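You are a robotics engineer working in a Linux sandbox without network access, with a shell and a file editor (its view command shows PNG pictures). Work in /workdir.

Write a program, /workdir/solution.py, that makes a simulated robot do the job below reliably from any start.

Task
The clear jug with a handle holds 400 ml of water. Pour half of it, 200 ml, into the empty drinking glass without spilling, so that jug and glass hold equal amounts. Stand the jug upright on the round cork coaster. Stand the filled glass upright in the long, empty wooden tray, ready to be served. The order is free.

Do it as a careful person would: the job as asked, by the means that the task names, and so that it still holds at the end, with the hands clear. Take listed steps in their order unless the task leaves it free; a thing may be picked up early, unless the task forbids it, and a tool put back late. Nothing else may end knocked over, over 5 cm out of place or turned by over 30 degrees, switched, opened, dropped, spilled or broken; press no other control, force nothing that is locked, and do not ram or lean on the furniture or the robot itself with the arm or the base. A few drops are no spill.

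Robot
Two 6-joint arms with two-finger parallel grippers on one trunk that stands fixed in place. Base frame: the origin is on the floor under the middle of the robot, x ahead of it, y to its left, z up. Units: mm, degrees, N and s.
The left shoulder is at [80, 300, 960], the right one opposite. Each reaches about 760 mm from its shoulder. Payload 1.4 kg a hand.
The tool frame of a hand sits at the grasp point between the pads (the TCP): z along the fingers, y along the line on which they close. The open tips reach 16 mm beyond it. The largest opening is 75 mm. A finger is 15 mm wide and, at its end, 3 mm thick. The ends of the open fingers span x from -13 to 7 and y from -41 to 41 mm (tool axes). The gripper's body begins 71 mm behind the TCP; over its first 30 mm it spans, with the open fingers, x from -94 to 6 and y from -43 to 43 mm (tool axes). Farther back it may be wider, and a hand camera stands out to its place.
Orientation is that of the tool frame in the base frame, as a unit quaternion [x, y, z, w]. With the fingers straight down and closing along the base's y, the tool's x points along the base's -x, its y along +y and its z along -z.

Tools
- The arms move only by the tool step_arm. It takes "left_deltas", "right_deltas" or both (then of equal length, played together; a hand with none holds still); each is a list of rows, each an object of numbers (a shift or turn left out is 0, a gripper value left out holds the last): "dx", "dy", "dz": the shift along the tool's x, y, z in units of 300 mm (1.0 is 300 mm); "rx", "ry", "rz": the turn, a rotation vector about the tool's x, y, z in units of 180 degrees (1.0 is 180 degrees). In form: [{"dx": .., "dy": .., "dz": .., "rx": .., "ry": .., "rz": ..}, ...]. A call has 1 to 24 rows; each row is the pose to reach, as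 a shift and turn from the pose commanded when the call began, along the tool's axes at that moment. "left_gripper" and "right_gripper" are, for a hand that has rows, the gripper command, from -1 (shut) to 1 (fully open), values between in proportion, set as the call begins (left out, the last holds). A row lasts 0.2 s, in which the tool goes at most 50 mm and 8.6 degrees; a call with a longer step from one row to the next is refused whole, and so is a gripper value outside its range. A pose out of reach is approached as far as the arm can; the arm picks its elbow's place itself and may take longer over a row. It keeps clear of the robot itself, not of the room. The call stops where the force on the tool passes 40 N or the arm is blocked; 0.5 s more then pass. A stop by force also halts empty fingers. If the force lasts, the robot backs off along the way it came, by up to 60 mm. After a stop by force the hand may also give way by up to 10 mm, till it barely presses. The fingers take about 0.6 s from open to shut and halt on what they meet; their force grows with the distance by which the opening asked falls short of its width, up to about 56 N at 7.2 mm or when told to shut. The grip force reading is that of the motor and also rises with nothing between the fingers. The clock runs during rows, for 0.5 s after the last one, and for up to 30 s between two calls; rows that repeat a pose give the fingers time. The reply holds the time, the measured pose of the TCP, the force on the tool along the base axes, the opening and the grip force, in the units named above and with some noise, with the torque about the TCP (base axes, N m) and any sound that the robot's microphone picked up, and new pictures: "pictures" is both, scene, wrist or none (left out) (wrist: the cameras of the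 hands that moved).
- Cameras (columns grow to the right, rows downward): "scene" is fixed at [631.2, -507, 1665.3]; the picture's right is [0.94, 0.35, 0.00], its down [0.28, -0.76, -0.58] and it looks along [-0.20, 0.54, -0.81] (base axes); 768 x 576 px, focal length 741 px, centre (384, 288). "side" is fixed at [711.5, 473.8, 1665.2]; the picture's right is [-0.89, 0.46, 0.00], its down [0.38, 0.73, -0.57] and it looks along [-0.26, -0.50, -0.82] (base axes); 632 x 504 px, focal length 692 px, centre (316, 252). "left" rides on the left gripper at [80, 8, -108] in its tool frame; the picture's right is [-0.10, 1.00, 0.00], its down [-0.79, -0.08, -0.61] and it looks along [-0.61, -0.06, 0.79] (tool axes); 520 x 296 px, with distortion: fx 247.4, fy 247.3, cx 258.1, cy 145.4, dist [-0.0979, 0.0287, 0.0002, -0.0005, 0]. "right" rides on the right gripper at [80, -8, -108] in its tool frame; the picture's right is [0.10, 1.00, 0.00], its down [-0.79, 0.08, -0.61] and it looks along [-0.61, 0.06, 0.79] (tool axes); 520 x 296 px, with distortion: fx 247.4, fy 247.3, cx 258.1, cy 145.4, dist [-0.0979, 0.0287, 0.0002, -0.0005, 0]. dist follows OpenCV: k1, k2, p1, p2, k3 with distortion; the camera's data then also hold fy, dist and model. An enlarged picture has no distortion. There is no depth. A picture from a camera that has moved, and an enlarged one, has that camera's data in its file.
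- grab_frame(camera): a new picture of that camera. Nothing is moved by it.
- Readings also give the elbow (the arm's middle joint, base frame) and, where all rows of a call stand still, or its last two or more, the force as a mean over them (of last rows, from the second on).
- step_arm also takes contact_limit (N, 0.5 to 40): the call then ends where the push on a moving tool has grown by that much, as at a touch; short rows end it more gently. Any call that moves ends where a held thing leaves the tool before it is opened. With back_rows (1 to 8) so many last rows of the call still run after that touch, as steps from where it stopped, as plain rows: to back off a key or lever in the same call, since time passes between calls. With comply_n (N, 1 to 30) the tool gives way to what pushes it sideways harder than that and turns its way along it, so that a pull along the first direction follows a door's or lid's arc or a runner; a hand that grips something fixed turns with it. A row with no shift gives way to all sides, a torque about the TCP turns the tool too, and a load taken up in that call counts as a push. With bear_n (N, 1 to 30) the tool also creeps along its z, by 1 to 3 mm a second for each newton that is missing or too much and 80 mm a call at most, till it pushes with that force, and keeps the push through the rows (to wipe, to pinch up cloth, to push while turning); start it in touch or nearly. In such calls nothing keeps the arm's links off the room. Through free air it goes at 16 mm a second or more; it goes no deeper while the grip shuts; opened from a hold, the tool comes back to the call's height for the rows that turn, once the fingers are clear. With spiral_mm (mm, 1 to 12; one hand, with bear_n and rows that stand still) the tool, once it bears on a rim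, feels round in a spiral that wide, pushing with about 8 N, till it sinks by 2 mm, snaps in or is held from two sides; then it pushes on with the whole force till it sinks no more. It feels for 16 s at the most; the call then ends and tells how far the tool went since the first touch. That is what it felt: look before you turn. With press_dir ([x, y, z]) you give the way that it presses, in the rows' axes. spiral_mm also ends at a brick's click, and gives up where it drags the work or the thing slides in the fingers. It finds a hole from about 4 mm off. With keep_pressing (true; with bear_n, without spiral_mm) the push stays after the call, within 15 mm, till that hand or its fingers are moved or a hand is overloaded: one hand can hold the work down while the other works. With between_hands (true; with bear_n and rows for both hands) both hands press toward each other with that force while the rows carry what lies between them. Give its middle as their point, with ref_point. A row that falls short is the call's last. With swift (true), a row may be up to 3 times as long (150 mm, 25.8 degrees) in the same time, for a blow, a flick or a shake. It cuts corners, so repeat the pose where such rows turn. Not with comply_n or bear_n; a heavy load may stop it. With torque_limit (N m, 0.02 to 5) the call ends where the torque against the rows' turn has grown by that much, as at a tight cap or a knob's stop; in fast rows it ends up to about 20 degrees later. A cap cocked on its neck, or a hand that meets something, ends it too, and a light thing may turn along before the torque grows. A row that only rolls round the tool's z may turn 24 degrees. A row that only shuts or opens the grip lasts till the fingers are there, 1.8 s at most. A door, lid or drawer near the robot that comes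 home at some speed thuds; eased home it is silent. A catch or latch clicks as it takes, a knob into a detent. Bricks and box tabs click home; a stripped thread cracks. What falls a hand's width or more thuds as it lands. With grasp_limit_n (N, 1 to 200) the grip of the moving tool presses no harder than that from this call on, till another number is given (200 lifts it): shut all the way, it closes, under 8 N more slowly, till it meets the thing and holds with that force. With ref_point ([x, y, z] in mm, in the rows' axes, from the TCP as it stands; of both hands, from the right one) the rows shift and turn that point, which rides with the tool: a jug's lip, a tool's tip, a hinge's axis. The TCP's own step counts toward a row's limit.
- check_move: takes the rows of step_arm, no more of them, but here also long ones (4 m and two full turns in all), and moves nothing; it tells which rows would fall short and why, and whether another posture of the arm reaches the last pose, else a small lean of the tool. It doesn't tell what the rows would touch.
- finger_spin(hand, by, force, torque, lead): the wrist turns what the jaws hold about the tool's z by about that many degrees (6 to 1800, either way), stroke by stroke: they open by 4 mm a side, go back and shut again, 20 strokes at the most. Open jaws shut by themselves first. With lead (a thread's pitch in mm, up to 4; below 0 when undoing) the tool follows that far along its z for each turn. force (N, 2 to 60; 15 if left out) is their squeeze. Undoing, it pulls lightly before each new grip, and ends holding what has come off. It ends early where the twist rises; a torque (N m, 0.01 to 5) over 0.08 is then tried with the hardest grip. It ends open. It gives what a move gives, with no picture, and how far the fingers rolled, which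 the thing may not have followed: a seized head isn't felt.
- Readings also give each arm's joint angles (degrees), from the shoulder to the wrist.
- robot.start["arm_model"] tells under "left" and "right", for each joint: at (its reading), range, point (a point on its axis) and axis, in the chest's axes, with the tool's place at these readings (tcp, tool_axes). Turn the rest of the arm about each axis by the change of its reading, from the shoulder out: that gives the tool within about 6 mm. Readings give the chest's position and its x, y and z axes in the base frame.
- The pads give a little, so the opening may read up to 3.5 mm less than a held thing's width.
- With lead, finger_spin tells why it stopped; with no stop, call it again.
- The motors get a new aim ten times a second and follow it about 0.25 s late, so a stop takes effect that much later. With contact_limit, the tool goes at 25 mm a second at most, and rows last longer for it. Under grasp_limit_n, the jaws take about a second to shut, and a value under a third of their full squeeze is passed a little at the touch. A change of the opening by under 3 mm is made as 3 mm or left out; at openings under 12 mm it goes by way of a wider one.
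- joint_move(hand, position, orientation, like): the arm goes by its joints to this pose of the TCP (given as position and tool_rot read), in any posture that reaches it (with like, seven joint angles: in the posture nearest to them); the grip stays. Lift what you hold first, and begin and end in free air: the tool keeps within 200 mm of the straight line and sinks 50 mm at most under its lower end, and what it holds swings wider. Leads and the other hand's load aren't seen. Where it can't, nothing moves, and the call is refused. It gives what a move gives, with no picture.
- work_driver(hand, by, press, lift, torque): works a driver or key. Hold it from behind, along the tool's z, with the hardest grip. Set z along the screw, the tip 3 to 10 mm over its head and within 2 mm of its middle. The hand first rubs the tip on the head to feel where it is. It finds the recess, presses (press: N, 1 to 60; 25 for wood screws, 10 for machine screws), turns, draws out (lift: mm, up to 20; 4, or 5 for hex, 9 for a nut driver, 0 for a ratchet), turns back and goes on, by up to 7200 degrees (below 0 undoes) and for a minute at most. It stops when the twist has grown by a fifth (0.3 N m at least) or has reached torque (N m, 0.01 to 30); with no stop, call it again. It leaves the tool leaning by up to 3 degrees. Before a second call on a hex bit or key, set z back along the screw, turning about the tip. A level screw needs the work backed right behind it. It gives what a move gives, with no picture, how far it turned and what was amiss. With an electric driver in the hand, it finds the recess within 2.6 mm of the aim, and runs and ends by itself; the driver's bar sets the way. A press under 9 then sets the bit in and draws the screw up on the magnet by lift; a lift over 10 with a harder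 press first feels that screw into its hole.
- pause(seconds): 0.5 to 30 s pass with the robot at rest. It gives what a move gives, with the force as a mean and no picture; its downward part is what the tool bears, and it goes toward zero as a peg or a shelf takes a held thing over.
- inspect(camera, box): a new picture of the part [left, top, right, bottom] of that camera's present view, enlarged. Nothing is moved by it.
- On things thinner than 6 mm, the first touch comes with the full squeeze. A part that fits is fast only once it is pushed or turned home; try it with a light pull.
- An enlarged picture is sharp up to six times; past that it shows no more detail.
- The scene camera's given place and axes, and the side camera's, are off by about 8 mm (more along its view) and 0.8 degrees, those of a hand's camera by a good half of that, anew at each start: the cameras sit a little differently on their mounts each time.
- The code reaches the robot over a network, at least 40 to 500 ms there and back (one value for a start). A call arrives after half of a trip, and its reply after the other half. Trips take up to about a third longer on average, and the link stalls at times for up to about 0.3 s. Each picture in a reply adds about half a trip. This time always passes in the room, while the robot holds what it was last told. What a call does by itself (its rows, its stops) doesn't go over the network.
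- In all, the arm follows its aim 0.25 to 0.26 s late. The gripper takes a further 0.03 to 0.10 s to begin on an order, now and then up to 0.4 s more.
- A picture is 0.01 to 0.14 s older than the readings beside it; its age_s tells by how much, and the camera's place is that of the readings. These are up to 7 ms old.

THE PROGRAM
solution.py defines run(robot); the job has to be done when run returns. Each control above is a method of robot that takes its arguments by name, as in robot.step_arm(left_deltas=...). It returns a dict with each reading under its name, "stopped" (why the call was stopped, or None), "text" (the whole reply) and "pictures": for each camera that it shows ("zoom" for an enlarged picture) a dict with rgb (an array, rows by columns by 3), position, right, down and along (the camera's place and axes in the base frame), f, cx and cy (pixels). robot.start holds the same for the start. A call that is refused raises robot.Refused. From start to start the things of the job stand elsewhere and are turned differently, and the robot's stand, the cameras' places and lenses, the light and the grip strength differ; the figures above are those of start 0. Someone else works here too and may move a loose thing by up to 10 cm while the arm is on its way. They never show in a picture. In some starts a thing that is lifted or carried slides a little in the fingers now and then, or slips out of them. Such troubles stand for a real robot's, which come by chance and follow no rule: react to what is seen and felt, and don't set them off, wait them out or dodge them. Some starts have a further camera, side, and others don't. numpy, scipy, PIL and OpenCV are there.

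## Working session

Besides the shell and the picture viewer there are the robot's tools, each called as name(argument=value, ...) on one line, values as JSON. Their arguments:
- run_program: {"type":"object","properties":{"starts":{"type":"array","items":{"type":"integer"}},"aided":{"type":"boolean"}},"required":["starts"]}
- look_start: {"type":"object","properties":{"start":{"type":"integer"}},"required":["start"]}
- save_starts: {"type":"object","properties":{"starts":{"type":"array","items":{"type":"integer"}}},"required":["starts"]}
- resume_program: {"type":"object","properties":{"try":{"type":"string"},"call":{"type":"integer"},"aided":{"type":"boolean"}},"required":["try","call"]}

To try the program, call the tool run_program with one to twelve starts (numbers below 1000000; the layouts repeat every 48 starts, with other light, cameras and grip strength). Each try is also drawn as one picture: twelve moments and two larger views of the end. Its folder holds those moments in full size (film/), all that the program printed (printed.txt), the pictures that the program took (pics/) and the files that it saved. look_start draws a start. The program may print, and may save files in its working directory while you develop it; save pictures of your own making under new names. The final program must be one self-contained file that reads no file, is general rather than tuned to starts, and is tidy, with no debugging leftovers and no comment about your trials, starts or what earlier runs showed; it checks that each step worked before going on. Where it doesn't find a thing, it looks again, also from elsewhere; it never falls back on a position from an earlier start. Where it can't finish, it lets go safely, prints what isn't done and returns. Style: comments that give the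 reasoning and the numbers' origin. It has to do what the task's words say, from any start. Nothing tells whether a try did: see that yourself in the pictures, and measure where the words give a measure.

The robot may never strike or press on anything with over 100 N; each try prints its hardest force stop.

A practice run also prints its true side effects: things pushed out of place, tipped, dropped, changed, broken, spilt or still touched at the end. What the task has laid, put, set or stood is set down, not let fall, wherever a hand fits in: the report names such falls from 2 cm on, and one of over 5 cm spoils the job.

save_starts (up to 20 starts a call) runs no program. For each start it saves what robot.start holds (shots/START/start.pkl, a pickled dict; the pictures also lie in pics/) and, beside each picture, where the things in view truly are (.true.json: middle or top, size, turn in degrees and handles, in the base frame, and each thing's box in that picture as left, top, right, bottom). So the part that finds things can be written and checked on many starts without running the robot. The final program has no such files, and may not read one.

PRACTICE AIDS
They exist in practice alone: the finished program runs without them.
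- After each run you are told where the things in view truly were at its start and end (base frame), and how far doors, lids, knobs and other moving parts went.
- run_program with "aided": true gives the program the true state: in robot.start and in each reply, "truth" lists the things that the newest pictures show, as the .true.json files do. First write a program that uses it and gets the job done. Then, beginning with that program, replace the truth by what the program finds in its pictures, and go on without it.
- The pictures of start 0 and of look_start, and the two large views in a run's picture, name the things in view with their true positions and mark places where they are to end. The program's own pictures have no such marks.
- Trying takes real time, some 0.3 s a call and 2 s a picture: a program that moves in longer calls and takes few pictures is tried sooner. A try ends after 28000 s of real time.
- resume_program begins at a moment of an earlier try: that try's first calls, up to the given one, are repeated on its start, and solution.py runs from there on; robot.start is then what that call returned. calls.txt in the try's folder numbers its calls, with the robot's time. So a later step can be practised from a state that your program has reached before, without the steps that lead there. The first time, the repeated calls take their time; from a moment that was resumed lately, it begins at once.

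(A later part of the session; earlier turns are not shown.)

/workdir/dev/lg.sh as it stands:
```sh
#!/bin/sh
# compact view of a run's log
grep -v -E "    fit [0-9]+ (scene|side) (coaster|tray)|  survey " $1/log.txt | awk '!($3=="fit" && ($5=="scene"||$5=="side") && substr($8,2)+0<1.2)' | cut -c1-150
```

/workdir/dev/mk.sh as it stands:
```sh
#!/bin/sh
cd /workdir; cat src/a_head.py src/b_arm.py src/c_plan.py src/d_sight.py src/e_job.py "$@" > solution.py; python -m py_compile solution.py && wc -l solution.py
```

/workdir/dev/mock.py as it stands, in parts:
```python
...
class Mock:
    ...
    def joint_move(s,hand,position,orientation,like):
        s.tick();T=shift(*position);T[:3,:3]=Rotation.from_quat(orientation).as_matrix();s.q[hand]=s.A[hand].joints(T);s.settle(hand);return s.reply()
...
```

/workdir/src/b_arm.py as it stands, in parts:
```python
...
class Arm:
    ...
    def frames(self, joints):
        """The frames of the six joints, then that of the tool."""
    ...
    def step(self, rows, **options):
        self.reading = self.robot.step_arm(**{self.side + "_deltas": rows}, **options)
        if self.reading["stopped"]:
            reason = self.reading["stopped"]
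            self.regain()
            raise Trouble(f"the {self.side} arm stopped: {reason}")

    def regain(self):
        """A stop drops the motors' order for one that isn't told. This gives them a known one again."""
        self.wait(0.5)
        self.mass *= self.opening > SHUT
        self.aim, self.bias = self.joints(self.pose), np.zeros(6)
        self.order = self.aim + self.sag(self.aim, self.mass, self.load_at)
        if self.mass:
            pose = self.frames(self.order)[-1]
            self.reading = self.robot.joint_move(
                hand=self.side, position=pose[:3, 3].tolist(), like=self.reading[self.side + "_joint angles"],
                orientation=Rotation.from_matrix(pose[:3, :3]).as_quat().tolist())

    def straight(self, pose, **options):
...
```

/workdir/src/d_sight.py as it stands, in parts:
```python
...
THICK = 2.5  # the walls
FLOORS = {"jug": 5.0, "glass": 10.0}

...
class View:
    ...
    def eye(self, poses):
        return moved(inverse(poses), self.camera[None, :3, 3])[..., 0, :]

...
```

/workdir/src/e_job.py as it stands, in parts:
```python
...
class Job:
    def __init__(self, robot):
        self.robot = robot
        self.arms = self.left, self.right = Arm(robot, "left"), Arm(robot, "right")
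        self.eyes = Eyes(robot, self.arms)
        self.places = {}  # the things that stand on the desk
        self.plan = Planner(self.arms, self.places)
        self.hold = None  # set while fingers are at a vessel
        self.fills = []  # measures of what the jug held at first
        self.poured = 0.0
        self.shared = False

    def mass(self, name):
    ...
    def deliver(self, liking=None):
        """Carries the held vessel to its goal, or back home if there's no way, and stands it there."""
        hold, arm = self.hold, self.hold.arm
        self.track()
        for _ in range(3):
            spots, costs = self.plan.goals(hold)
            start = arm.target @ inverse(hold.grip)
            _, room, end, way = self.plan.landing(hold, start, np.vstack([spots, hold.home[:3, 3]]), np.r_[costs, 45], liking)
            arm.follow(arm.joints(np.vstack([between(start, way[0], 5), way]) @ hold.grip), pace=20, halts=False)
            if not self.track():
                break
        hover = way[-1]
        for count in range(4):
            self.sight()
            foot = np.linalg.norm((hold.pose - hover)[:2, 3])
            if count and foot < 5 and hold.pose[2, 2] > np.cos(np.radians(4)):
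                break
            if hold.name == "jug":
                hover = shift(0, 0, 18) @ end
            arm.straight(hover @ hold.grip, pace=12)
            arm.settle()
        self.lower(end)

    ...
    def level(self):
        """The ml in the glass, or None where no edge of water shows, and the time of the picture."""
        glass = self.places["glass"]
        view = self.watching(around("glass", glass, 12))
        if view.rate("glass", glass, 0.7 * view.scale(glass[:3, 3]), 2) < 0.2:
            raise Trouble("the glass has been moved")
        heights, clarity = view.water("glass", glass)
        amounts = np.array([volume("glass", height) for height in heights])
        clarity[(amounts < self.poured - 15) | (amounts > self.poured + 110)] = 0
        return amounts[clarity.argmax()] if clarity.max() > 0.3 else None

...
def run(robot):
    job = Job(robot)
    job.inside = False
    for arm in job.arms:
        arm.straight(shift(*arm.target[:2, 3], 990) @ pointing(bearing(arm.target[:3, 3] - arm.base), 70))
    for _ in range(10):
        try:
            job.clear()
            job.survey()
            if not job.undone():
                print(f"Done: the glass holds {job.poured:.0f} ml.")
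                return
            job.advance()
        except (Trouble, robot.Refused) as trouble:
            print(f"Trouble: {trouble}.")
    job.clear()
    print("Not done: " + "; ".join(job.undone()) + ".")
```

resume_program(try="025_start5", call=196, aided=true)

```text
start 5: the program ran to its end; ended at 311 s after 10 calls; force stops 0; side effects: water jug tipped; spilled 210 ml or g; water jug is still touched; something was spilt; picture: runs/030_start5/film.png
truly, at the start (base frame, mm): water jug middle [567.0, -125.0, 834.0], turned 143.0 degrees; tumbler middle [437.0, 26.0, 796.0], turned 142.0 degrees; coaster top [300.0, -153.0, 756.0], turned -99.0 degrees; string tray top [678.0, 58.0, 754.0], turned -5.0 degrees; practice notebook middle [420.0, 350.0, 758.0], turned -84.0 degrees; pencil middle [390.0, 465.0, 756.0], turned 7.0 degrees; coaster middle [300.0, -153.0, 753.0], turned -99.0 degrees; computer mouse middle [680.0, 295.0, 771.0], turned -80.0 degrees; desk lamp arm middle [627.0, 355.0, 1181.0], turned to 0.1 degrees (shut -25.0, open 30.0); mahogany ukulele middle [427.0, 770.0, 789.0], turned -26.0 degrees; string tray middle [678.0, 58.0, 770.0], turned -5.0 degrees; desk pad middle [544.0, 654.0, 751.0], turned -90.0 degrees; keyboard middle [705.0, 565.0, 765.0], turned -86.0 degrees
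truly, at the end (base frame, mm): water jug middle [484.0, -166.0, 952.0], turned 98.0 degrees; tumbler middle [437.0, 26.0, 796.0], turned 142.0 degrees; string tray top [678.0, 58.0, 754.0], turned -5.0 degrees; pencil middle [390.0, 465.0, 756.0], turned 7.0 degrees; mahogany ukulele middle [427.0, 770.0, 789.0], turned -26.0 degrees; coaster middle [301.0, -153.0, 753.0], turned -99.0 degrees; practice notebook middle [420.0, 350.0, 758.0], turned -84.0 degrees; string tray middle [678.0, 58.0, 770.0], turned -5.0 degrees; mahogany ukulele g string middle [416.0, 784.0, 818.0], slid to 0.0 (shut 0.0, open 3.0); mahogany ukulele c string middle [426.0, 779.0, 818.0], slid to 0.0 (shut 0.0, open 3.0); mahogany ukulele e string middle [436.0, 774.0, 818.0], slid to 0.0 (shut 0.0, open 3.0); mahogany ukulele a string middle [446.0, 769.0, 818.0], slid to 0.0 (shut 0.0, open 3.0); thick old black string middle [377.0, 828.0, 753.0]; desk pad middle [544.0, 654.0, 751.0], turned -90.0 degrees; felt pick middle [301.0, 871.0, 754.0], turned -90.0 degrees; medium old black string middle [357.0, 862.0, 753.0]
truly, parts that move: desk lamp arm turns from -25 (shut) to 30 (open) degrees: 0.1 at the start, 0.1 to 0.1 on the way, 0.1 at the end; mahogany ukulele g string slides from 0 (shut) to 3 (open) mm: 0 at the start, 0 to 0 on the way, 0 at the end; mahogany ukulele c string slides from 0 (shut) to 3 (open) mm: 0 at the start, 0 to 0 on the way, 0 at the end; mahogany ukulele e string slides from 0 (shut) to 3 (open) mm: 0 at the start, 0 to 0 on the way, 0 at the end; mahogany ukulele a string slides from 0 (shut) to 3 (open) mm: 0 at the start, 0 to 0 on the way, 0 at the end
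[  41.1   54.8  116.5  -70.2  -50.2 -114.1] [{'name': 'water jug', 'centre': [484.0, -166.0, 952.0], 'size': [140.0, 95.0, 168.0], 'yaw': 98.0, 'tilt': 114, 'foot_top_z': [850.0, 1053.0], 'handles': [[482.0, -119.0, 1001.0]]}, {'name': 'tumbler', 'centre': [437.0, 26.0, 796.0], 'size': [80.0, 78.0, 92.0], 'yaw': 142.0, 'tilt': 0, 'foot_top_z': [750.0, 842.0]}]
```

```bash
cd /workdir; python - <<'E'
def sub(p,a,b):
    s=open(p).read();assert s.count(a)==1,(p,a,s.count(a));open(p,'w').write(s.replace(a,b))
sub('src/b_arm.py','''        if self.reading["stopped"]:
            reason = self.reading["stopped"]
            self.regain()
''','''        reason = self.reading["stopped"] or "out of reach" in self.reading["text"] and "it can't get there"
        if reason:
            self.regain()
''')
sub('src/b_arm.py','''        if self.mass:
            pose = self.frames(self.order)[-1]
            self.reading = self.robot.joint_move(
                hand=self.side, position=pose[:3, 3].tolist(), like=self.reading[self.side + "_joint angles"],
                orientation=Rotation.from_matrix(pose[:3, :3]).as_quat().tolist())
''','''        pose = self.frames(self.order)[-1]
        self.reading = self.robot.joint_move(
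            hand=self.side, position=pose[:3, 3].tolist(), like=self.reading[self.side + "_joint angles"],
            orientation=Rotation.from_matrix(pose[:3, :3]).as_quat().tolist())
''')
sub('src/d_sight.py','FLOORS = {"jug": 5.0, "glass": 10.0}','FLOORS = {"jug": 3.0, "glass": 12.0}')
sub('src/e_job.py','''        self.hold = None  # set while fingers are at a vessel
''','''        self.hold = None  # set while fingers are at a vessel
        self.inside = False  # they have gone on to straddle its wall or handle
        self.view = None  # the last close look at a standing vessel
        self.righting = np.eye(4)  # takes the errors out of the place of the camera that watches the pouring
''')
sub('src/e_job.py','''    job.inside = False
    for arm''','''    for arm''')
sub('src/e_job.py','if count and foot < 5 and','if count and foot < 8 and')
sub('src/e_job.py','if clarity.max() > 0.3 else None','if clarity.max() > 0.24 else None')
E
cat > dev/sum.sh <<'E'
#!/bin/sh
# one compact paragraph for each run folder
for d in "$@"; do echo "== $d"; grep -E "TAKE|took|TROUBLE|!!|SEEK|route room|FILL" $d/log.txt | cut -c1-170 | awk '{n=$1;$1="";$2="";printf "%s:%s |",n,$0}END{print ""}' | tr -s ' '; grep SURVEYED $d/log.txt | tail -1; done
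E
chmod +x dev/sum.sh; dev/mk.sh dev/trace.py; python dev/mock.py 5 | tail -3
```

```text
1327 solution.py
   mock: released glass height -4 t 259
Done: the glass holds 199 ml.
end: calls 192 t 268 cpu 31 water 196 spill 0 jug off 3 glass [-39.   3.] /tmp/mock4807
```

run_program(starts=[0,1,2,3,4,6], aided=true)

```text
start 0: the program crashed; ended at 356 s after 283 calls; force stops 8, the hardest at 48 N; side effects: water jug is still touched; picture: runs/031_start0/film.png
truly, at the start (base frame, mm): water jug middle [555.0, -162.0, 834.0], turned 56.0 degrees; tumbler middle [485.0, 93.0, 796.0], turned -140.0 degrees; coaster top [347.0, -28.0, 756.0], turned -84.0 degrees; string tray top [710.0, 123.0, 754.0], turned -10.0 degrees; practice notebook middle [470.0, 350.0, 758.0], turned -84.0 degrees; pencil middle [440.0, 465.0, 756.0], turned 7.0 degrees; coaster middle [347.0, -28.0, 753.0], turned -84.0 degrees; computer mouse middle [730.0, 295.0, 771.0], turned -80.0 degrees; string tray middle [710.0, 123.0, 770.0], turned -10.0 degrees; mahogany ukulele middle [477.0, 770.0, 789.0], turned -26.0 degrees; desk lamp arm middle [677.0, 355.0, 1181.0], turned to 0.1 degrees (shut -25.0, open 30.0); desk pad middle [594.0, 654.0, 751.0], turned -90.0 degrees
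truly, at the end (base frame, mm): water jug middle [359.0, -36.0, 859.0], turned -5.0 degrees; tumbler middle [485.0, 93.0, 796.0], turned -140.0 degrees; coaster top [347.0, -28.0, 756.0], turned -84.0 degrees; string tray top [710.0, 123.0, 754.0], turned -10.0 degrees; coaster middle [347.0, -28.0, 753.0], turned -84.0 degrees; pencil middle [440.0, 465.0, 756.0], turned 7.0 degrees; mahogany ukulele middle [477.0, 770.0, 789.0], turned -26.0 degrees; string tray middle [710.0, 123.0, 770.0], turned -10.0 degrees; practice notebook middle [470.0, 350.0, 758.0], turned -84.0 degrees; mahogany ukulele g string middle [466.0, 784.0, 818.0], slid to 0.0 (shut 0.0, open 3.0); mahogany ukulele c string middle [476.0, 779.0, 818.0], slid to 0.0 (shut 0.0, open 3.0); mahogany ukulele e string middle [486.0, 774.0, 818.0], slid to 0.0 (shut 0.0, open 3.0); mahogany ukulele a string middle [496.0, 769.0, 818.0], slid to 0.0 (shut 0.0, open 3.0); thick old black string middle [427.0, 828.0, 753.0]; felt pick middle [351.0, 871.0, 754.0], turned -90.0 degrees
truly, parts that move: desk lamp arm turns from -25 (shut) to 30 (open) degrees: 0.1 at the start, 0.1 to 0.1 on the way, 0.1 at the end; mahogany ukulele c string slides from 0 (shut) to 3 (open) mm: 0 at the start, 0 to 0 on the way, 0 at the end; mahogany ukulele e string slides from 0 (shut) to 3 (open) mm: 0 at the start, 0 to 0 on the way, 0 at the end; mahogany ukulele g string slides from 0 (shut) to 3 (open) mm: 0 at the start, 0 to 0 on the way, 0 at the end; mahogany ukulele a string slides from 0 (shut) to 3 (open) mm: 0 at the start, 0 to 0 on the way, 0 at the end; desk lamp button slides from 0 (shut) to 3 (open) mm: -0 at the start, -0 to -0 on the way, -0 at the end
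asured one.
Trouble: the right arm stopped: stopped in row 4 (right hand): the force on the tool passed its limit at 44 N (the readings are from after the stop); the commanded pose is now the measured one.
Trouble: the right arm stopped: stopped in row 3 (right hand): the force on the tool passed its limit at 40 N (the readings are from after the stop); the commanded pose is now the measured one.
Trouble: the right arm stopped: stopped in row 3 (right hand): the force on the tool passed its limit at 40 N (the readings are from after the stop); the commanded pose is now the measured one.
Trouble: the right arm stopped: stopped in row 4 (right hand): the force on the tool passed its limit at 42 N (the readings are from after the stop); the commanded pose is now the measured one.
Trouble: the right arm stopped: stopped in row 3 (right hand): the force on the tool passed its limit at 40 N (the readings are from after the stop); the commanded pose is now the measured one.
Traceback (most recent call last):
  File "solution.py", line 1322, in run
    try: _run(_Counted(robot))
         ~~~~^^^^^^^^^^^^^^^^^
  File "solution.py", line 1260, in run
    job.clear()
    ~~~~~~~~~^^
  File "solution.py", line 1291, in f
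    r=g(*a,**k)
  File "solution.py", line 1104, in clear
    self.deliver()
    ~~~~~~~~~~~~^^
  File "solution.py", line 1291, in f
    r=g(*a,**k)
  File "solution.py", line 1076, in deliver
    arm.straight(hover @ hold.grip, pace=12)
    ~~~~~~~~~~~~^^^^^^^^^^^^^^^^^^^^^^^^^^^^
  File "solution.py", line 213, in straight
    self.follow(self.joints(between(self.target, pose)), **options)
    ~~~~~~~~~~~^^^^^^^^^^^^^^^^^^^^^^^^^^^^^^^^^^^^^^^^^^^^^^^^^^^^
  File "solution.py", line 1291, in f
    r=g(*a,**k)
  File "solution.py", line 188, in follow
    self.step([dict(zip(("dx", "dy", "dz", "rx", "ry", "rz"), row)) for row in rows.tolist()])
    ~~~~~~~~~^^^^^^^^^^^^^^^^^^^^^^^^^^^^^^^^^^^^^^^^^^^^^^^^^^^^^^^^^^^^^^^^^^^^^^^^^^^^^^^^^
  File "solution.py", line 199, in step
    raise Trouble(f"the {self.side} arm stopped: {reason}")
<run_path>.Trouble: the right arm stopped: stopped in row 2 (right hand): the force on the tool passed its limit at 40 N (the readings are from after the stop); the commanded pose is now the measured one

start 1: the program ran to its end; ended at 316 s after 270 calls; force stops 0; side effects: none; picture: runs/031_start1/film.png
truly, at the start (base frame, mm): water jug middle [595.0, -160.0, 834.0], turned -49.0 degrees; tumbler middle [400.0, 184.0, 796.0], turned 71.0 degrees; coaster top [300.0, -35.0, 756.0], turned 60.0 degrees; string tray top [614.0, 83.0, 754.0], turned 4.0 degrees; practice notebook middle [420.0, 350.0, 758.0], turned -84.0 degrees; pencil middle [390.0, 465.0, 756.0], turned 7.0 degrees; computer mouse middle [680.0, 295.0, 771.0], turned -80.0 degrees; coaster middle [300.0, -35.0, 753.0], turned 60.0 degrees; string tray middle [614.0, 83.0, 770.0], turned 4.0 degrees; desk lamp arm middle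 [627.0, 355.0, 1181.0], turned to 0.1 degrees (shut -25.0, open 30.0); mahogany ukulele middle [427.0, 770.0, 789.0], turned -26.0 degrees; desk pad middle [544.0, 654.0, 751.0], turned -90.0 degrees; keyboard middle [705.0, 565.0, 765.0], turned -86.0 degrees
truly, at the end (base frame, mm): water jug middle [314.0, -39.0, 840.0], turned -8.0 degrees; tumbler middle [611.0, 74.0, 800.0], turned 88.0 degrees; coaster top [300.0, -34.0, 756.0], turned 61.0 degrees; string tray top [614.0, 83.0, 754.0], turned 4.0 degrees; pencil middle [390.0, 465.0, 756.0], turned 7.0 degrees; mahogany ukulele middle [427.0, 770.0, 789.0], turned -26.0 degrees; practice notebook middle [420.0, 350.0, 758.0], turned -84.0 degrees; mahogany ukulele g string middle [416.0, 784.0, 818.0], slid to 0.0 (shut 0.0, open 3.0); mahogany ukulele c string middle [426.0, 779.0, 818.0], slid to 0.0 (shut 0.0, open 3.0); mahogany ukulele e string middle [436.0, 774.0, 818.0], slid to 0.0 (shut 0.0, open 3.0); mahogany ukulele a string middle [446.0, 769.0, 818.0], slid to 0.0 (shut 0.0, open 3.0); desk pad middle [544.0, 654.0, 751.0], turned -90.0 degrees; felt pick middle [301.0, 871.0, 754.0], turned -90.0 degrees
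truly, parts that move: desk lamp arm turns from -25 (shut) to 30 (open) degrees: 0.1 at the start, 0.1 to 0.1 on the way, 0.1 at the end; mahogany ukulele c string slides from 0 (shut) to 3 (open) mm: 0 at the start, 0 to 0 on the way, 0 at the end; mahogany ukulele e string slides from 0 (shut) to 3 (open) mm: 0 at the start, 0 to 0 on the way, 0 at the end; mahogany ukulele a string slides from 0 (shut) to 3 (open) mm: 0 at the start, 0 to 0 on the way, 0 at the end; mahogany ukulele g string slides from 0 (shut) to 3 (open) mm: 0 at the start, 0 to 0 on the way, 0 at the end; desk lamp button slides from 0 (shut) to 3 (open) mm: -0 at the start, -0 to -0 on the way, -0 at the end
Done: the glass holds 196 ml.

start 2: the program crashed; ended at 245 s after 213 calls; force stops 9, the hardest at 44 N; side effects: coaster tipped; water jug tipped; coaster on the floor; spilled 175 ml or g; coaster was pushed out of place; water jug is still touched; picture: runs/031_start2/film.png
truly, at the start (base frame, mm): water jug middle [540.0, -184.0, 834.0], turned 28.0 degrees; tumbler middle [433.0, 23.0, 796.0], turned 120.0 degrees; coaster top [360.0, -156.0, 756.0], turned 60.0 degrees; string tray top [700.0, 49.0, 754.0], turned 109.0 degrees; practice notebook middle [470.0, 300.0, 758.0], turned -84.0 degrees; pencil middle [440.0, 415.0, 756.0], turned 7.0 degrees; coaster middle [360.0, -156.0, 753.0], turned 60.0 degrees; mahogany ukulele middle [477.0, 720.0, 789.0], turned -26.0 degrees; computer mouse middle [730.0, 245.0, 771.0], turned -80.0 degrees; desk pad middle [594.0, 604.0, 751.0], turned -90.0 degrees; desk lamp arm middle [677.0, 305.0, 1181.0], turned to 0.1 degrees (shut -25.0, open 30.0); string tray middle [700.0, 49.0, 770.0],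 turned 109.0 degrees; keyboard middle [755.0, 515.0, 765.0], turned -86.0 degrees
truly, at the end (base frame, mm): water jug middle [566.0, -176.0, 903.0], turned 32.0 degrees; tumbler middle [433.0, 23.0, 796.0], turned 120.0 degrees; string tray top [700.0, 49.0, 754.0], turned 109.0 degrees; string tray middle [700.0, 49.0, 770.0], turned 109.0 degrees; mahogany ukulele middle [477.0, 720.0, 789.0], turned -26.0 degrees; pencil middle [440.0, 415.0, 756.0], turned 7.0 degrees; desk lamp button middle [910.0, -40.0, 773.0], slid to -0.0 (shut 0.0, open 3.0); mahogany ukulele c string middle [476.0, 729.0, 818.0], slid to 0.0 (shut 0.0, open 3.0); mahogany ukulele e string middle [486.0, 724.0, 818.0], slid to 0.0 (shut 0.0, open 3.0); desk lamp middle [960.0, -60.0, 940.0], turned -90.0 degrees; practice notebook middle [470.0, 300.0, 758.0], turned -84.0 degrees; felt pick middle [351.0, 821.0, 754.0], turned -90.0 degrees; computer mouse middle [730.0, 245.0, 771.0], turned -80.0 degrees; desk lamp cord middle [1016.0, -229.0, 768.0]; desk pad middle [594.0, 604.0, 751.0], turned -90.0 degrees
truly, parts that move: desk lamp arm turns from -25 (shut) to 30 (open) degrees: 0.1 at the start, 0.1 to 0.1 on the way, 0.1 at the end; mahogany ukulele c string slides from 0 (shut) to 3 (open) mm: 0 at the start, 0 to 0 on the way, 0 at the end; mahogany ukulele e string slides from 0 (shut) to 3 (open) mm: 0 at the start, 0 to 0 on the way, 0 at the end; desk lamp button slides from 0 (shut) to 3 (open) mm: -0 at the start, -0 to -0 on the way, -0 at the end
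): the force on the tool passed its limit at 40 N (the readings are from after the stop); the commanded pose is now the measured one.
Trouble: the right arm stopped: stopped in row 8 (right hand): the force on the tool passed its limit at 40 N (the readings are from after the stop); the commanded pose is now the measured one.
Trouble: the right arm stopped: stopped in row 7 (right hand): the force on the tool passed its limit at 40 N (the readings are from after the stop); the commanded pose is now the measured one.
Trouble: the right arm stopped: stopped in row 6 (right hand): the force on the tool passed its limit at 40 N (the readings are from after the stop); the commanded pose is now the measured one.
Trouble: the right arm stopped: stopped in row 8 (right hand): the force on the tool passed its limit at 44 N (the readings are from after the stop); the commanded pose is now the measured one.
Trouble: the right arm stopped: stopped in row 11 (right hand): the force on the tool passed its limit at 40 N (the readings are from after the stop); the commanded pose is now the measured one.
Traceback (most recent call last):
  File "solution.py", line 1322, in run
    try: _run(_Counted(robot))
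         ~~~~^^^^^^^^^^^^^^^^^
  File "solution.py", line 1260, in run
    job.clear()
    ~~~~~~~~~^^
  File "solution.py", line 1291, in f
    r=g(*a,**k)
  File "solution.py", line 1104, in clear
    self.deliver()
    ~~~~~~~~~~~~^^
  File "solution.py", line 1291, in f
    r=g(*a,**k)
  File "solution.py", line 1065, in deliver
    arm.follow(arm.joints(np.vstack([between(start, way[0], 5), way]) @ hold.grip), pace=20, halts=False)
    ~~~~~~~~~~^^^^^^^^^^^^^^^^^^^^^^^^^^^^^^^^^^^^^^^^^^^^^^^^^^^^^^^^^^^^^^^^^^^^^^^^^^^^^^^^^^^^^^^^^^^
  File "solution.py", line 1291, in f
    r=g(*a,**k)
  File "solution.py", line 188, in follow
    self.step([dict(zip(("dx", "dy", "dz", "rx", "ry", "rz"), row)) for row in rows.tolist()])
    ~~~~~~~~~^^^^^^^^^^^^^^^^^^^^^^^^^^^^^^^^^^^^^^^^^^^^^^^^^^^^^^^^^^^^^^^^^^^^^^^^^^^^^^^^^
  File "solution.py", line 199, in step
    raise Trouble(f"the {self.side} arm stopped: {reason}")
<run_path>.Trouble: the right arm stopped: stopped in row 16 (right hand): the arm was blocked; the commanded pose is now the measured one

start 3: the program ran to its end; ended at 361 s after 261 calls; force stops 0; side effects: none; picture: runs/031_start3/film.png
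truly, at the start (base frame, mm): water jug middle [531.0, -263.0, 834.0], turned 153.0 degrees; tumbler middle [577.0, -17.0, 796.0], turned -154.0 degrees; coaster top [353.0, -153.0, 756.0], turned 131.0 degrees; string tray top [756.0, -71.0, 754.0], turned -92.0 degrees; pencil middle [440.0, 365.0, 756.0], turned 7.0 degrees; practice notebook middle [470.0, 250.0, 758.0], turned -84.0 degrees; coaster middle [353.0, -153.0, 753.0], turned 131.0 degrees; mahogany ukulele middle [477.0, 670.0, 789.0], turned -26.0 degrees; desk pad middle [594.0, 554.0, 751.0], turned -90.0 degrees; computer mouse middle [730.0, 195.0, 771.0], turned -80.0 degrees; mahogany ukulele a string middle [496.0, 669.0, 818.0], slid to 0.0 (shut 0.0, open 3.0); mahogany ukulele e string middle [486.0, 674.0, 818.0], slid to 0.0 (shut 0.0, open 3.0); mahogany ukulele c string middle [476.0, 679.0, 818.0], slid to 0.0 (shut 0.0, open 3.0); mahogany ukulele g string middle [466.0, 684.0, 818.0], slid to 0.0 (shut 0.0, open 3.0); desk lamp arm middle [677.0, 255.0, 1181.0], turned to 0.1 degrees (shut -25.0, open 30.0); keyboard middle [755.0, 465.0, 765.0], turned -86.0 degrees
truly, at the end (base frame, mm): water jug middle [368.0, -166.0, 840.0], turned -39.0 degrees; tumbler middle [754.0, -127.0, 800.0], turned -119.0 degrees; string tray top [756.0, -71.0, 754.0], turned -92.0 degrees; mahogany ukulele middle [477.0, 670.0, 789.0], turned -26.0 degrees; mahogany ukulele g string middle [466.0, 684.0, 818.0], slid to 0.0 (shut 0.0, open 3.0); mahogany ukulele c string middle [476.0, 679.0, 818.0], slid to 0.0 (shut 0.0, open 3.0); mahogany ukulele e string middle [486.0, 674.0, 818.0], slid to 0.0 (shut 0.0, open 3.0); mahogany ukulele a string middle [496.0, 669.0, 818.0], slid to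 0.0 (shut 0.0, open 3.0); pencil middle [440.0, 365.0, 756.0], turned 7.0 degrees; felt pick middle [351.0, 771.0, 754.0], turned -90.0 degrees; peach-dot string sleeve middle [438.0, 802.0, 752.0], its own corners [[384.0, 843.0, 752.0], [399.0, 746.0, 752.0], [494.0, 760.0, 752.0], [477.0, 860.0, 752.0]], 100% lying open; torn plain string sleeve middle [398.0, 831.0, 752.0], its own corners [[346.0, 866.0, 752.0], [358.0, 783.0, 752.0], [440.0, 779.0, 752.0], [443.0, 886.0, 752.0]], 100% lying open; practice notebook middle [470.0, 250.0, 758.0], turned -84.0 degrees; desk pad middle [594.0, 554.0, 751.0], turned -90.0 degrees; green-dot string sleeve middle [534.0, 744.0, 752.0], its own corners [[522.0, 811.0, 752.0], [465.0, 730.0, 752.0], [547.0, 677.0, 752.0], [603.0, 756.0, 752.0]], 100% lying open
truly, parts that move: mahogany ukulele a string slides from 0 (shut) to 3 (open) mm: 0 at the start, 0 to 0 on the way, 0 at the end; mahogany ukulele e string slides from 0 (shut) to 3 (open) mm: 0 at the start, 0 to 0 on the way, 0 at the end; mahogany ukulele c string slides from 0 (shut) to 3 (open) mm: 0 at the start, 0 to 0 on the way, 0 at the end; mahogany ukulele g string slides from 0 (shut) to 3 (open) mm: 0 at the start, 0 to 0 on the way, 0 at the end; desk lamp arm turns from -25 (shut) to 30 (open) degrees: 0.1 at the start, 0.1 to 0.1 on the way, 0.1 at the end; desk lamp button slides from 0 (shut) to 3 (open) mm: -0 at the start, -0 to -0 on the way, -0 at the end
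Trouble: the hand doesn't come to rest before the glass.
Done: the glass holds 198 ml.

start 4: the program ran to its end; ended at 286 s after 265 calls; force stops 1, the hardest at 40 N; side effects: none; picture: runs/031_start4/film.png
truly, at the start (base frame, mm): water jug middle [661.0, -234.0, 834.0], turned 58.0 degrees; tumbler middle [527.0, 21.0, 796.0], turned -179.0 degrees; coaster top [402.0, -22.0, 756.0], turned 119.0 degrees; string tray top [734.0, 18.0, 754.0], turned -170.0 degrees; practice notebook middle [520.0, 300.0, 758.0], turned -84.0 degrees; pencil middle [490.0, 415.0, 756.0], turned 7.0 degrees; coaster middle [402.0, -22.0, 753.0], turned 119.0 degrees; mahogany ukulele middle [527.0, 720.0, 789.0], turned -26.0 degrees; computer mouse middle [780.0, 245.0, 771.0], turned -80.0 degrees; desk pad middle [644.0, 604.0, 751.0], turned -90.0 degrees; desk lamp arm middle [727.0, 305.0, 1181.0], turned to 0.1 degrees (shut -25.0, open 30.0)
truly, at the end (base frame, mm): water jug middle [414.0, -34.0, 840.0], turned -39.0 degrees; tumbler middle [681.0, 6.0, 800.0], turned -98.0 degrees; coaster top [402.0, -21.0, 756.0], turned 119.0 degrees; string tray top [753.0, 19.0, 754.0], turned -171.0 degrees; mahogany ukulele middle [527.0, 720.0, 789.0], turned -26.0 degrees; pencil middle [490.0, 415.0, 756.0], turned 7.0 degrees; mahogany ukulele c string middle [526.0, 729.0, 818.0], slid to 0.0 (shut 0.0, open 3.0); practice notebook middle [520.0, 300.0, 758.0], turned -84.0 degrees
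truly, parts that move: desk lamp arm turns from -25 (shut) to 30 (open) degrees: 0.1 at the start, 0.1 to 0.1 on the way, 0.1 at the end; mahogany ukulele c string slides from 0 (shut) to 3 (open) mm: 0 at the start, 0 to 0 on the way, 0 at the end; desk lamp button slides from 0 (shut) to 3 (open) mm: -0 at the start, -0 to -0 on the way, -0 at the end
Trouble: the right arm stopped: stopped in row 3 (right hand): the arm was blocked; the commanded pose is now the measured one.
Trouble: the right arm stopped: stopped in row 5 (right hand): the force on the tool passed its limit at 40 N (the readings are from after the stop); the commanded pose is now the measured one.
Done: the glass holds 199 ml.

start 6: the program ran to its end; ended at 480 s after 342 calls; force stops 0; side effects: none; picture: runs/031_start6/film.png
truly, at the start (base frame, mm): water jug middle [552.0, -154.0, 834.0], turned 81.0 degrees; tumbler middle [479.0, 34.0, 796.0], turned 127.0 degrees; coaster top [400.0, -145.0, 756.0], turned 61.0 degrees; string tray top [699.0, -85.0, 754.0], turned 85.0 degrees; practice notebook middle [470.0, 300.0, 758.0], turned -84.0 degrees; pencil middle [440.0, 415.0, 756.0], turned 7.0 degrees; coaster middle [400.0, -145.0, 753.0], turned 61.0 degrees; mahogany ukulele middle [477.0, 720.0, 789.0], turned -26.0 degrees; computer mouse middle [730.0, 245.0, 771.0], turned -80.0 degrees; desk pad middle [594.0, 604.0, 751.0], turned -90.0 degrees; string tray middle [699.0, -85.0, 770.0], turned 85.0 degrees; desk lamp arm middle [677.0, 305.0, 1181.0], turned to 0.1 degrees (shut -25.0, open 30.0); mahogany ukulele a string middle [496.0, 719.0, 818.0], slid to 0.0 (shut 0.0, open 3.0); mahogany ukulele e string middle [486.0, 724.0,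 818.0], slid to 0.0 (shut 0.0, open 3.0); keyboard middle [755.0, 515.0, 765.0], turned -86.0 degrees; mahogany ukulele c string middle [476.0, 729.0, 818.0], slid to 0.0 (shut 0.0, open 3.0)
truly, at the end (base frame, mm): water jug middle [419.0, -150.0, 840.0], turned -25.0 degrees; tumbler middle [698.0, -86.0, 800.0], turned 101.0 degrees; coaster top [402.0, -144.0, 756.0], turned 64.0 degrees; string tray top [699.0, -85.0, 754.0], turned 85.0 degrees; mahogany ukulele middle [477.0, 720.0, 789.0], turned -26.0 degrees; pencil middle [440.0, 415.0, 756.0], turned 7.0 degrees; mahogany ukulele g string middle [466.0, 734.0, 818.0], slid to 0.0 (shut 0.0, open 3.0); mahogany ukulele c string middle [476.0, 729.0, 818.0], slid to 0.0 (shut 0.0, open 3.0); mahogany ukulele e string middle [486.0, 724.0, 818.0], slid to 0.0 (shut 0.0, open 3.0); mahogany ukulele a string middle [496.0, 719.0, 818.0], slid to 0.0 (shut 0.0, open 3.0); practice notebook middle [470.0, 300.0, 758.0], turned -84.0 degrees; desk pad middle [594.0, 604.0, 751.0], turned -90.0 degrees
truly, parts that move: desk lamp arm turns from -25 (shut) to 30 (open) degrees: 0.1 at the start, 0.1 to 0.1 on the way, 0.1 at the end; mahogany ukulele a string slides from 0 (shut) to 3 (open) mm: 0 at the start, 0 to 0 on the way, 0 at the end; mahogany ukulele e string slides from 0 (shut) to 3 (open) mm: 0 at the start, 0 to 0 on the way, 0 at the end; mahogany ukulele c string slides from 0 (shut) to 3 (open) mm: 0 at the start, 0 to 0 on the way, 0 at the end; mahogany ukulele g string slides from 0 (shut) to 3 (open) mm: 0 at the start, 0 to 0 on the way, 0 at the end; desk lamp button slides from 0 (shut) to 3 (open) mm: -0 at the start, -0 to -0 on the way, -0 at the end
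Done: the glass holds 197 ml.
```

```bash
cd /workdir; dev/sum.sh runs/031*
```

```text
== runs/031_start0
17: TAKE jug right pitch 52 |29: !! STOP stopped in row 12 (right hand): the held thing left the tool; the commanded pose is now the measured one |31: TROUBLE the right arm stopped: stopped in row 12 (right hand): the held thing left the tool; the commanded pose is now the measured one |44: TAKE jug right pitch 45 |57: !! STOP stopped in row 11 (right hand): the held thing left the tool; the commanded pose is now the measured one |59: TROUBLE the right arm stopped: stopped in row 11 (right hand): the held thing left the tool; the commanded pose is now the measured one |63: route room -8 |70: TAKE jug right pitch 52 |83: took 6.6 |105: TAKE jug right handle |119: took 15.2 |131: FILL |200: !! STOP stopped in row 4 (right hand): the force on the tool passed its limit at 41 N (the readings are from after the stop); the commanded pose is now the meas |202: TROUBLE the right arm stopped: stopped in row 4 (right hand): the force on the tool passed its limit at 41 N (the readings are from after the stop); the command |210: !! STOP stopped in row 3 (right hand): the force on the tool passed its limit at 48 N (the readings are from after the stop); the commanded pose is now the meas |212: TROUBLE the right arm stopped: stopped in row 3 (right hand): the force on the tool passed its limit at 48 N (the readings are from after the stop); the command |220: !! STOP stopped in row 4 (right hand): the force on the tool passed its limit at 44 N (the readings are from after the stop); the commanded pose is now the meas |222: TROUBLE the right arm stopped: stopped in row 4 (right hand): the force on the tool passed its limit at 44 N (the readings are from after the stop); the command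 |230: !! STOP stopped in row 3 (right hand): the force on the tool passed its limit at 40 N (the readings are from after the stop); the commanded pose is now the meas |232: TROUBLE the right arm stopped: stopped in row 3 (right hand): the force on the tool passed its limit at 40 N (the readings are from after the stop); the command |243: !! STOP stopped in row 3 (right hand): the force on the tool passed its limit at 40 N (the readings are from after the stop); the commanded pose is now the meas |245: TROUBLE the right arm stopped: stopped in row 3 (right hand): the force on the tool passed its limit at 40 N (the readings are from after the stop); the command |255: !! STOP stopped in row 4 (right hand): the force on the tool passed its limit at 42 N (the readings are from after the stop); the commanded pose is now the meas |257: TROUBLE the right arm stopped: stopped in row 4 (right hand): the force on the tool passed its limit at 42 N (the readings are from after the stop); the command |265: !! STOP stopped in row 3 (right hand): the force on the tool passed its limit at 40 N (the readings are from after the stop); the commanded pose is now the meas |267: TROUBLE the right arm stopped: stopped in row 3 (right hand): the force on the tool passed its limit at 40 N (the readings are from after the stop); the command |281: !! STOP stopped in row 2 (right hand): the force on the tool passed its limit at 40 N (the readings are from after the stop); the commanded pose is now the meas |283: TROUBLE the right arm stopped: stopped in row 2 (right hand): the force on the tool passed its limit at 40 N (the readings are from after the stop); the command |
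100 150.6 SURVEYED off goal 5 137 fills [382. 384. 385.] poured 0
== runs/031_start1
20: TAKE jug right handle |30: took 15.2 |44: FILL |130: TAKE jug right handle |142: took 14.5 |151: FILL |244: TAKE glass left pitch 42 |253: took 5.8 |
270 315.7 SURVEYED off goal 6 0 fills [393.] poured 196
== runs/031_start2
21: TAKE jug right pitch 52 |34: took 4.6 |57: TAKE jug right handle |73: took 15.4 |84: FILL |157: !! heard: thud |160: !! STOP stopped in row 5 (right hand): the force on the tool passed its limit at 40 N (the readings are from after the stop); the commanded pose is now the meas |162: TROUBLE the right arm stopped: stopped in row 5 (right hand): the force on the tool passed its limit at 40 N (the readings are from after the stop); the command |165: !! STOP stopped in row 8 (right hand): the force on the tool passed its limit at 40 N (the readings are from after the stop); the commanded pose is now the meas |167: TROUBLE the right arm stopped: stopped in row 8 (right hand): the force on the tool passed its limit at 40 N (the readings are from after the stop); the command |170: !! STOP stopped in row 7 (right hand): the force on the tool passed its limit at 42 N (the readings are from after the stop); the commanded pose is now the meas |172: TROUBLE the right arm stopped: stopped in row 7 (right hand): the force on the tool passed its limit at 42 N (the readings are from after the stop); the command |175: !! STOP stopped in row 5 (right hand): the force on the tool passed its limit at 40 N (the readings are from after the stop); the commanded pose is now the meas |177: TROUBLE the right arm stopped: stopped in row 5 (right hand): the force on the tool passed its limit at 40 N (the readings are from after the stop); the command |186: !! STOP stopped in row 8 (right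 hand): the force on the tool passed its limit at 40 N (the readings are from after the stop); the commanded pose is now the meas |188: TROUBLE the right arm stopped: stopped in row 8 (right hand): the force on the tool passed its limit at 40 N (the readings are from after the stop); the command |191: !! STOP stopped in row 7 (right hand): the force on the tool passed its limit at 40 N (the readings are from after the stop); the commanded pose is now the meas |193: TROUBLE the right arm stopped: stopped in row 7 (right hand): the force on the tool passed its limit at 40 N (the readings are from after the stop); the command |196: !! STOP stopped in row 6 (right hand): the force on the tool passed its limit at 40 N (the readings are from after the stop); the commanded pose is now the meas |198: TROUBLE the right arm stopped: stopped in row 6 (right hand): the force on the tool passed its limit at 40 N (the readings are from after the stop); the command |201: !! STOP stopped in row 8 (right hand): the force on the tool passed its limit at 44 N (the readings are from after the stop); the commanded pose is now the meas |203: TROUBLE the right arm stopped: stopped in row 8 (right hand): the force on the tool passed its limit at 44 N (the readings are from after the stop); the command |206: !! STOP stopped in row 11 (right hand): the force on the tool passed its limit at 40 N (the readings are from after the stop); the commanded pose is now the mea |208: TROUBLE the right arm stopped: stopped in row 11 (right hand): the force on the tool passed its limit at 40 N (the readings are from after the stop); the comman |211: !! STOP stopped in row 16 (right hand): the arm was blocked; the commanded pose is now the measured one |213: TROUBLE the right arm stopped: stopped in row 16 (right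 hand): the arm was blocked; the commanded pose is now the measured one |
 53  70.6 SURVEYED off goal 7 236 fills [387.] poured 0
== runs/031_start3
19: TAKE jug right pitch 45 |34: took 5.8 |70: TAKE jug right handle |88: took 15.7 |94: route room -1 |100: FILL |163: route room -1 |196: TAKE glass right pitch 26 |210: TROUBLE the hand doesn't come to rest before the glass |224: TAKE glass right pitch 26 |242: took 7.6 |
261 360.8 SURVEYED off goal 4 0 fills [396. 404.] poured 198
== runs/031_start4
20: TAKE jug right pitch 45 |37: took 7.2 |55: TAKE jug right handle |69: took 15.3 |78: FILL |179: TAKE glass right pitch 30 |194: took 6.9 |213: !! STOP stopped in row 3 (right hand): the arm was blocked; the commanded pose is now the measured one |215: TROUBLE the right arm stopped: stopped in row 3 (right hand): the arm was blocked; the commanded pose is now the measured one |235: !! STOP stopped in row 5 (right hand): the force on the tool passed its limit at 40 N (the readings are from after the stop); the commanded pose is now the meas |237: TROUBLE the right arm stopped: stopped in row 5 (right hand): the force on the tool passed its limit at 40 N (the readings are from after the stop); the command |
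265 284.7 SURVEYED off goal 7 0 fills [382. 406.] poured 199
== runs/031_start6
27: TAKE jug right pitch 45 |44: took 7.0 |73: TAKE jug right handle |87: took 15.0 |99: FILL |181: TAKE jug right handle |197: took 15.4 |207: FILL |311: TAKE glass right pitch 35 |321: took 8.0 |
342 477.3 SURVEYED off goal 3 0 fills [390. 404.] poured 197
```

View /workdir/runs/031_start2/film.png

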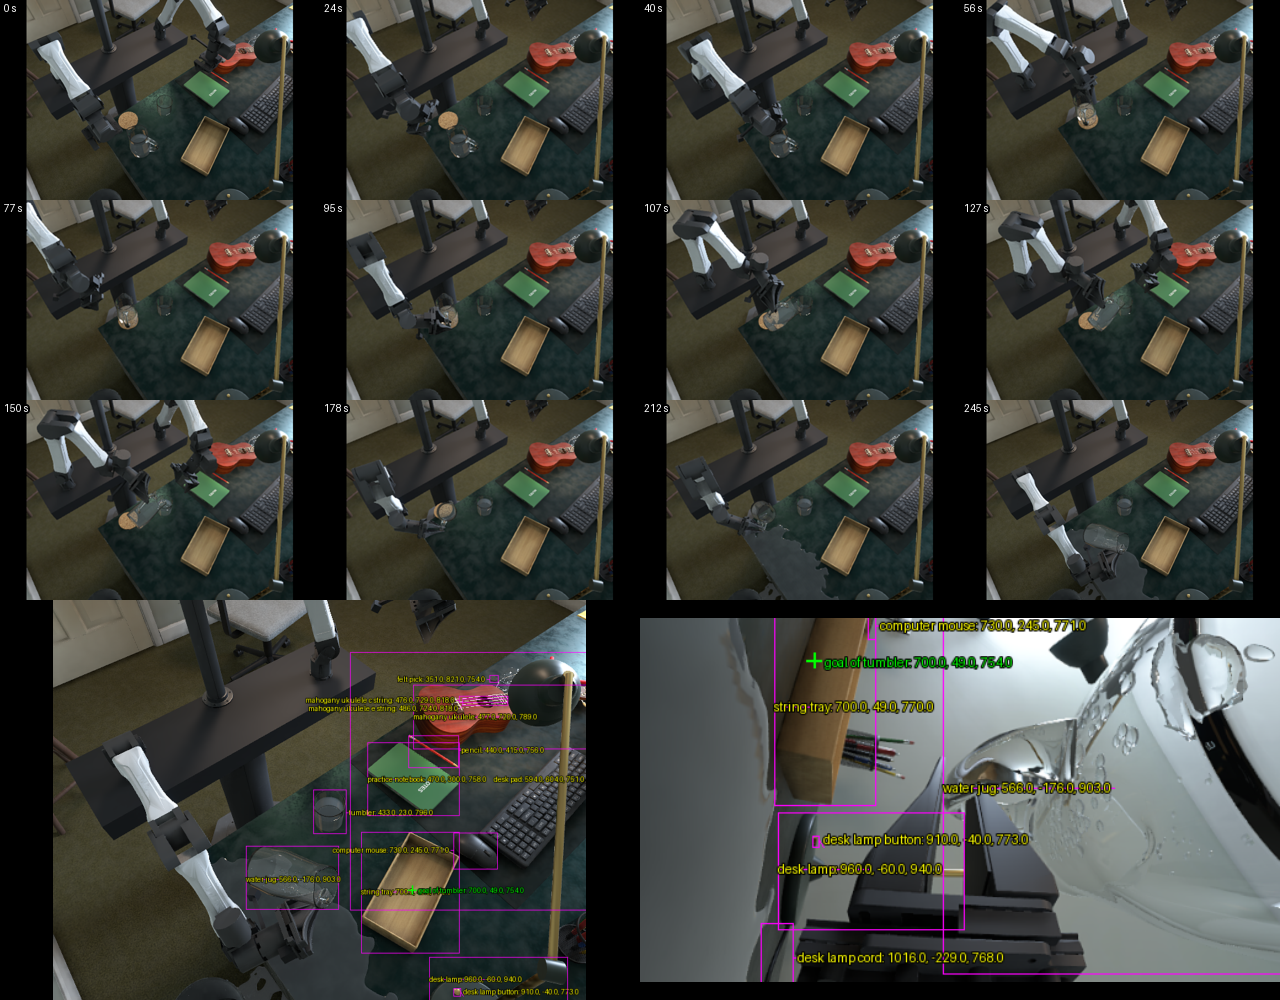

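```bash
cd /workdir; dev/lg.sh runs/031_start2 | awk '$1>=57 && $1<=166' | grep -v "water glass" | grep -v " tip " | cut -c1-140; echo; dev/lg.sh runs/031_start0 | awk '$1>=185 && $1<=212'| cut -c1-140
```

```text
 57  76.6     fit 57 scene glass 0.52 s3.3 from guess [-1  1 -4] err [-1  1 -4] tilt 1/0
 57  76.6 TAKE jug right handle
 61  84.8     fit 61 right jug 0.36 s1.1 from guess [-2 10 -3] err [ 3  2 -5] tilt 5/0 yaw -1
 61  84.8   locate jug 0.36 [  4   1 -12] err [  5  -1 -12] tilt 0/0 yaw -0
 64  87.9     fit 64 right jug 0.41 s1.2 from guess [-4  6 10] err [ 4  3 -3] tilt 3/0 yaw 1
 64  87.9   locate jug 0.41 [-1  3  5] err [ 5  3 -6] tilt 0/0 yaw 1
 67  90.8     fit 67 right jug 0.41 s1.1 from guess [-7  2  5] err [ 3  3 -3] tilt 4/0 yaw 1
 67  90.8   locate jug 0.41 [0 0 1] err [ 5  3 -6] tilt 0/0 yaw 1
 69  90.8     fit 69 scene glass 0.53 s3.3 from guess [-1  2 -4] err [-3 -1 -4] tilt 1/0
 73  99.7 took 15.4
 74  99.7     fit 74 scene jug 0.42 s1.8 from guess [-18  -3   6] err [-7  1 -4] tilt 8/4 yaw 1
 74  99.7   sight foot [ 348. -154.  774.] tilt 8
 76  99.7     fit 76 scene glass 0.53 s3.2 from guess [ 0  2 -4] err [-1  2 -4] tilt 1/0
 80 113.2   mount left [-5.8 -0.5  9.4] 1.04
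 81 113.2     fit 81 left glass 0.69 s1.8 from guess [ 1 -6  2] err [ 0 -5  2] tilt 2/0
 81 113.2   locate glass 0.69 [-2 -3  0] err [-2 -3  0] tilt 0/0
 84 113.2     fit 84 scene glass 0.42 s3.2 from guess [-1  1 -6] err [-2  2 -6] tilt 0/0
 84 113.2 FILL
 85 113.2     fit 85 left jug 0.43 s0.7 from guess [-21 -25  15] err [-6 -3  1] tilt 53/52 yaw -8
 85 113.2   mouth True lip [-34. -48. 140.] tilt 52.9 roll -6.4
 86 119.3     off aim right [3. 2. 1.] aim [ 37.  75. 140. -64. -25. -37.] order [ 37.  77. 138. -73. -26. -37.]
 87 119.3     fit 87 left jug 0.70 s0.7 from guess [-1  0 -3] err [-6 -7 -2] tilt 46/46 yaw -1
 87 119.3   mouth True lip [-19.  -2. 151.] tilt 45.5 roll 1.2
 89 121.9     fit 89 left jug 0.63 s0.7 from guess [1 6 1] err [-3  1  1] tilt 56/56 yaw -3
 89 121.9   mouth True lip [ -9.  -3. 128.] tilt 56.1 roll 0.3
145 161.5     off aim right [ 2.  1. -4.] aim [ 32.  76. 143. -66. -19. -31.] order [ 32.  78. 141. -73. -19. -31.]
150 171.2 DELIVER
152 171.2     fit 152 scene glass 0.35 s3.2 from guess [-1 -1  0] err [1 0 0] tilt 0/0
153 171.2   landing room -58 [ 362. -155.  756.] lift 42.0
154 178.1     off aim right [ -3.  -8. -75.] aim [ -10.   44.  139. -110.   60.   21.] order [-10.  45. 138. -73.  58.  23.]
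156 178.1     fit 156 scene jug 0.42 s2.1 from guess [-13  -6  -4] err [-8 -4 -7] tilt 37/33 yaw 13
156 178.1   sight foot [ 309. -152.  767.] tilt 37
157 181.9 !! heard: thud
157 181.9     off aim right [ -45.   11. -116.] aim [ -10.   33.  136. -125.   56.   27.] order [ -9.  32. 137. -73.  58.  27.]
158 183.1     off aim right [ -44.   10. -118.] aim [ -10.   33.  136. -125.   56.   27.] order [ -9.  30. 137. -73.  55.  24.]
159 183.1     fit 159 scene jug 0.48 s1.9 from guess [ 7 14  5] err [ -9   5 -16] tilt 62/61 yaw 31
159 183.1   sight foot [ 267. -119.  770.] tilt 62
160 185.0 !! STOP stopped in row 5 (right hand): the force on the tool passed its limit at 40 N (the readings are from after the stop); the 
162 186.9 TROUBLE the right arm stopped: stopped in row 5 (right hand): the force on the tool passed its limit at 40 N (the readings are fro
162 186.9 CLEAR
162 186.9 DELIVER
164 186.9   landing room -52 [ 362. -155.  756.] lift 42.0
165 190.0 !! STOP stopped in row 8 (right hand): the force on the tool passed its limit at 40 N (the readings are from after the stop); the 

186 238.8   water glass 63.0:0.64 (192 ml) 30.8:0.07 (67 ml) [44]
188 244.6 DELIVER
190 244.6     fit 190 scene glass 0.13 s3.2 from guess [0 0 0] err [-10 -77   0] tilt 1/0
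191 244.6     fit 191 scene glass 0.06 s3.2 from guess [-1  2  3] err [-46  44   3] tilt 0/0
192 244.6     fit 192 scene glass 0.22 s3.2 from guess [ 1 -1  0] err [7 1 0] tilt 0/0
193 244.6   landing room 3 [354. -27. 756.] lift 42.0
196 252.4     fit 196 scene glass 0.49 s3.2 from guess [1 1 1] err [8 0 1] tilt 0/0
197 252.4     fit 197 scene jug 0.31 s1.8 from guess [  6 -25   0] err [8 3 1] tilt 14/15 yaw -3
198 252.4     fit 198 side jug 0.50 s1.6 from guess [ -2 -32   3] err [5 1 3] tilt 16/15 yaw -2
198 252.4   sight foot [351. -55. 797.] tilt 16
199 258.7     off aim right [  9. -10. -26.] aim [ 16.  36. 118. -96.  54.  20.] order [ 16.  37. 116. -73.  53.  23.]
200 260.2 !! STOP stopped in row 4 (right hand): the force on the tool passed its limit at 41 N (the readings are from after the stop); the 
202 262.2 TROUBLE the right arm stopped: stopped in row 4 (right hand): the force on the tool passed its limit at 41 N (the readings are fro
202 262.2 CLEAR
202 262.2 DELIVER
204 262.2     fit 204 scene glass 0.49 s3.2 from guess [1 1 1] err [8 0 1] tilt 0/0
204 262.2   landing room -33 [354. -27. 756.] lift 42.0
205 267.1     off aim right [  1.  -9. -47.] aim [ 16.  40. 119. -93.  55.  21.] order [ 16.  42. 118. -73.  53.  23.]
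207 267.1     fit 207 scene glass 0.49 s3.2 from guess [1 1 1] err [8 0 1] tilt 0/0
208 267.1     fit 208 scene jug 0.47 s1.9 from guess [ 2 -1  4] err [ 7 -1  7] tilt 19/19 yaw 2
208 267.1   sight foot [331. -40. 782.] tilt 19
209 270.6     off aim right [ -7. -10. -23.] aim [ 17.  38. 118. -90.  54.  17.] order [ 18.  37. 118. -73.  54.  19.]
210 271.8 !! STOP stopped in row 3 (right hand): the force on the tool passed its limit at 48 N (the readings are from after the stop); the 
212 273.8 TROUBLE the right arm stopped: stopped in row 3 (right hand): the force on the tool passed its limit at 48 N (the readings are fro
212 273.8 CLEAR
212 273.8 DELIVER
```

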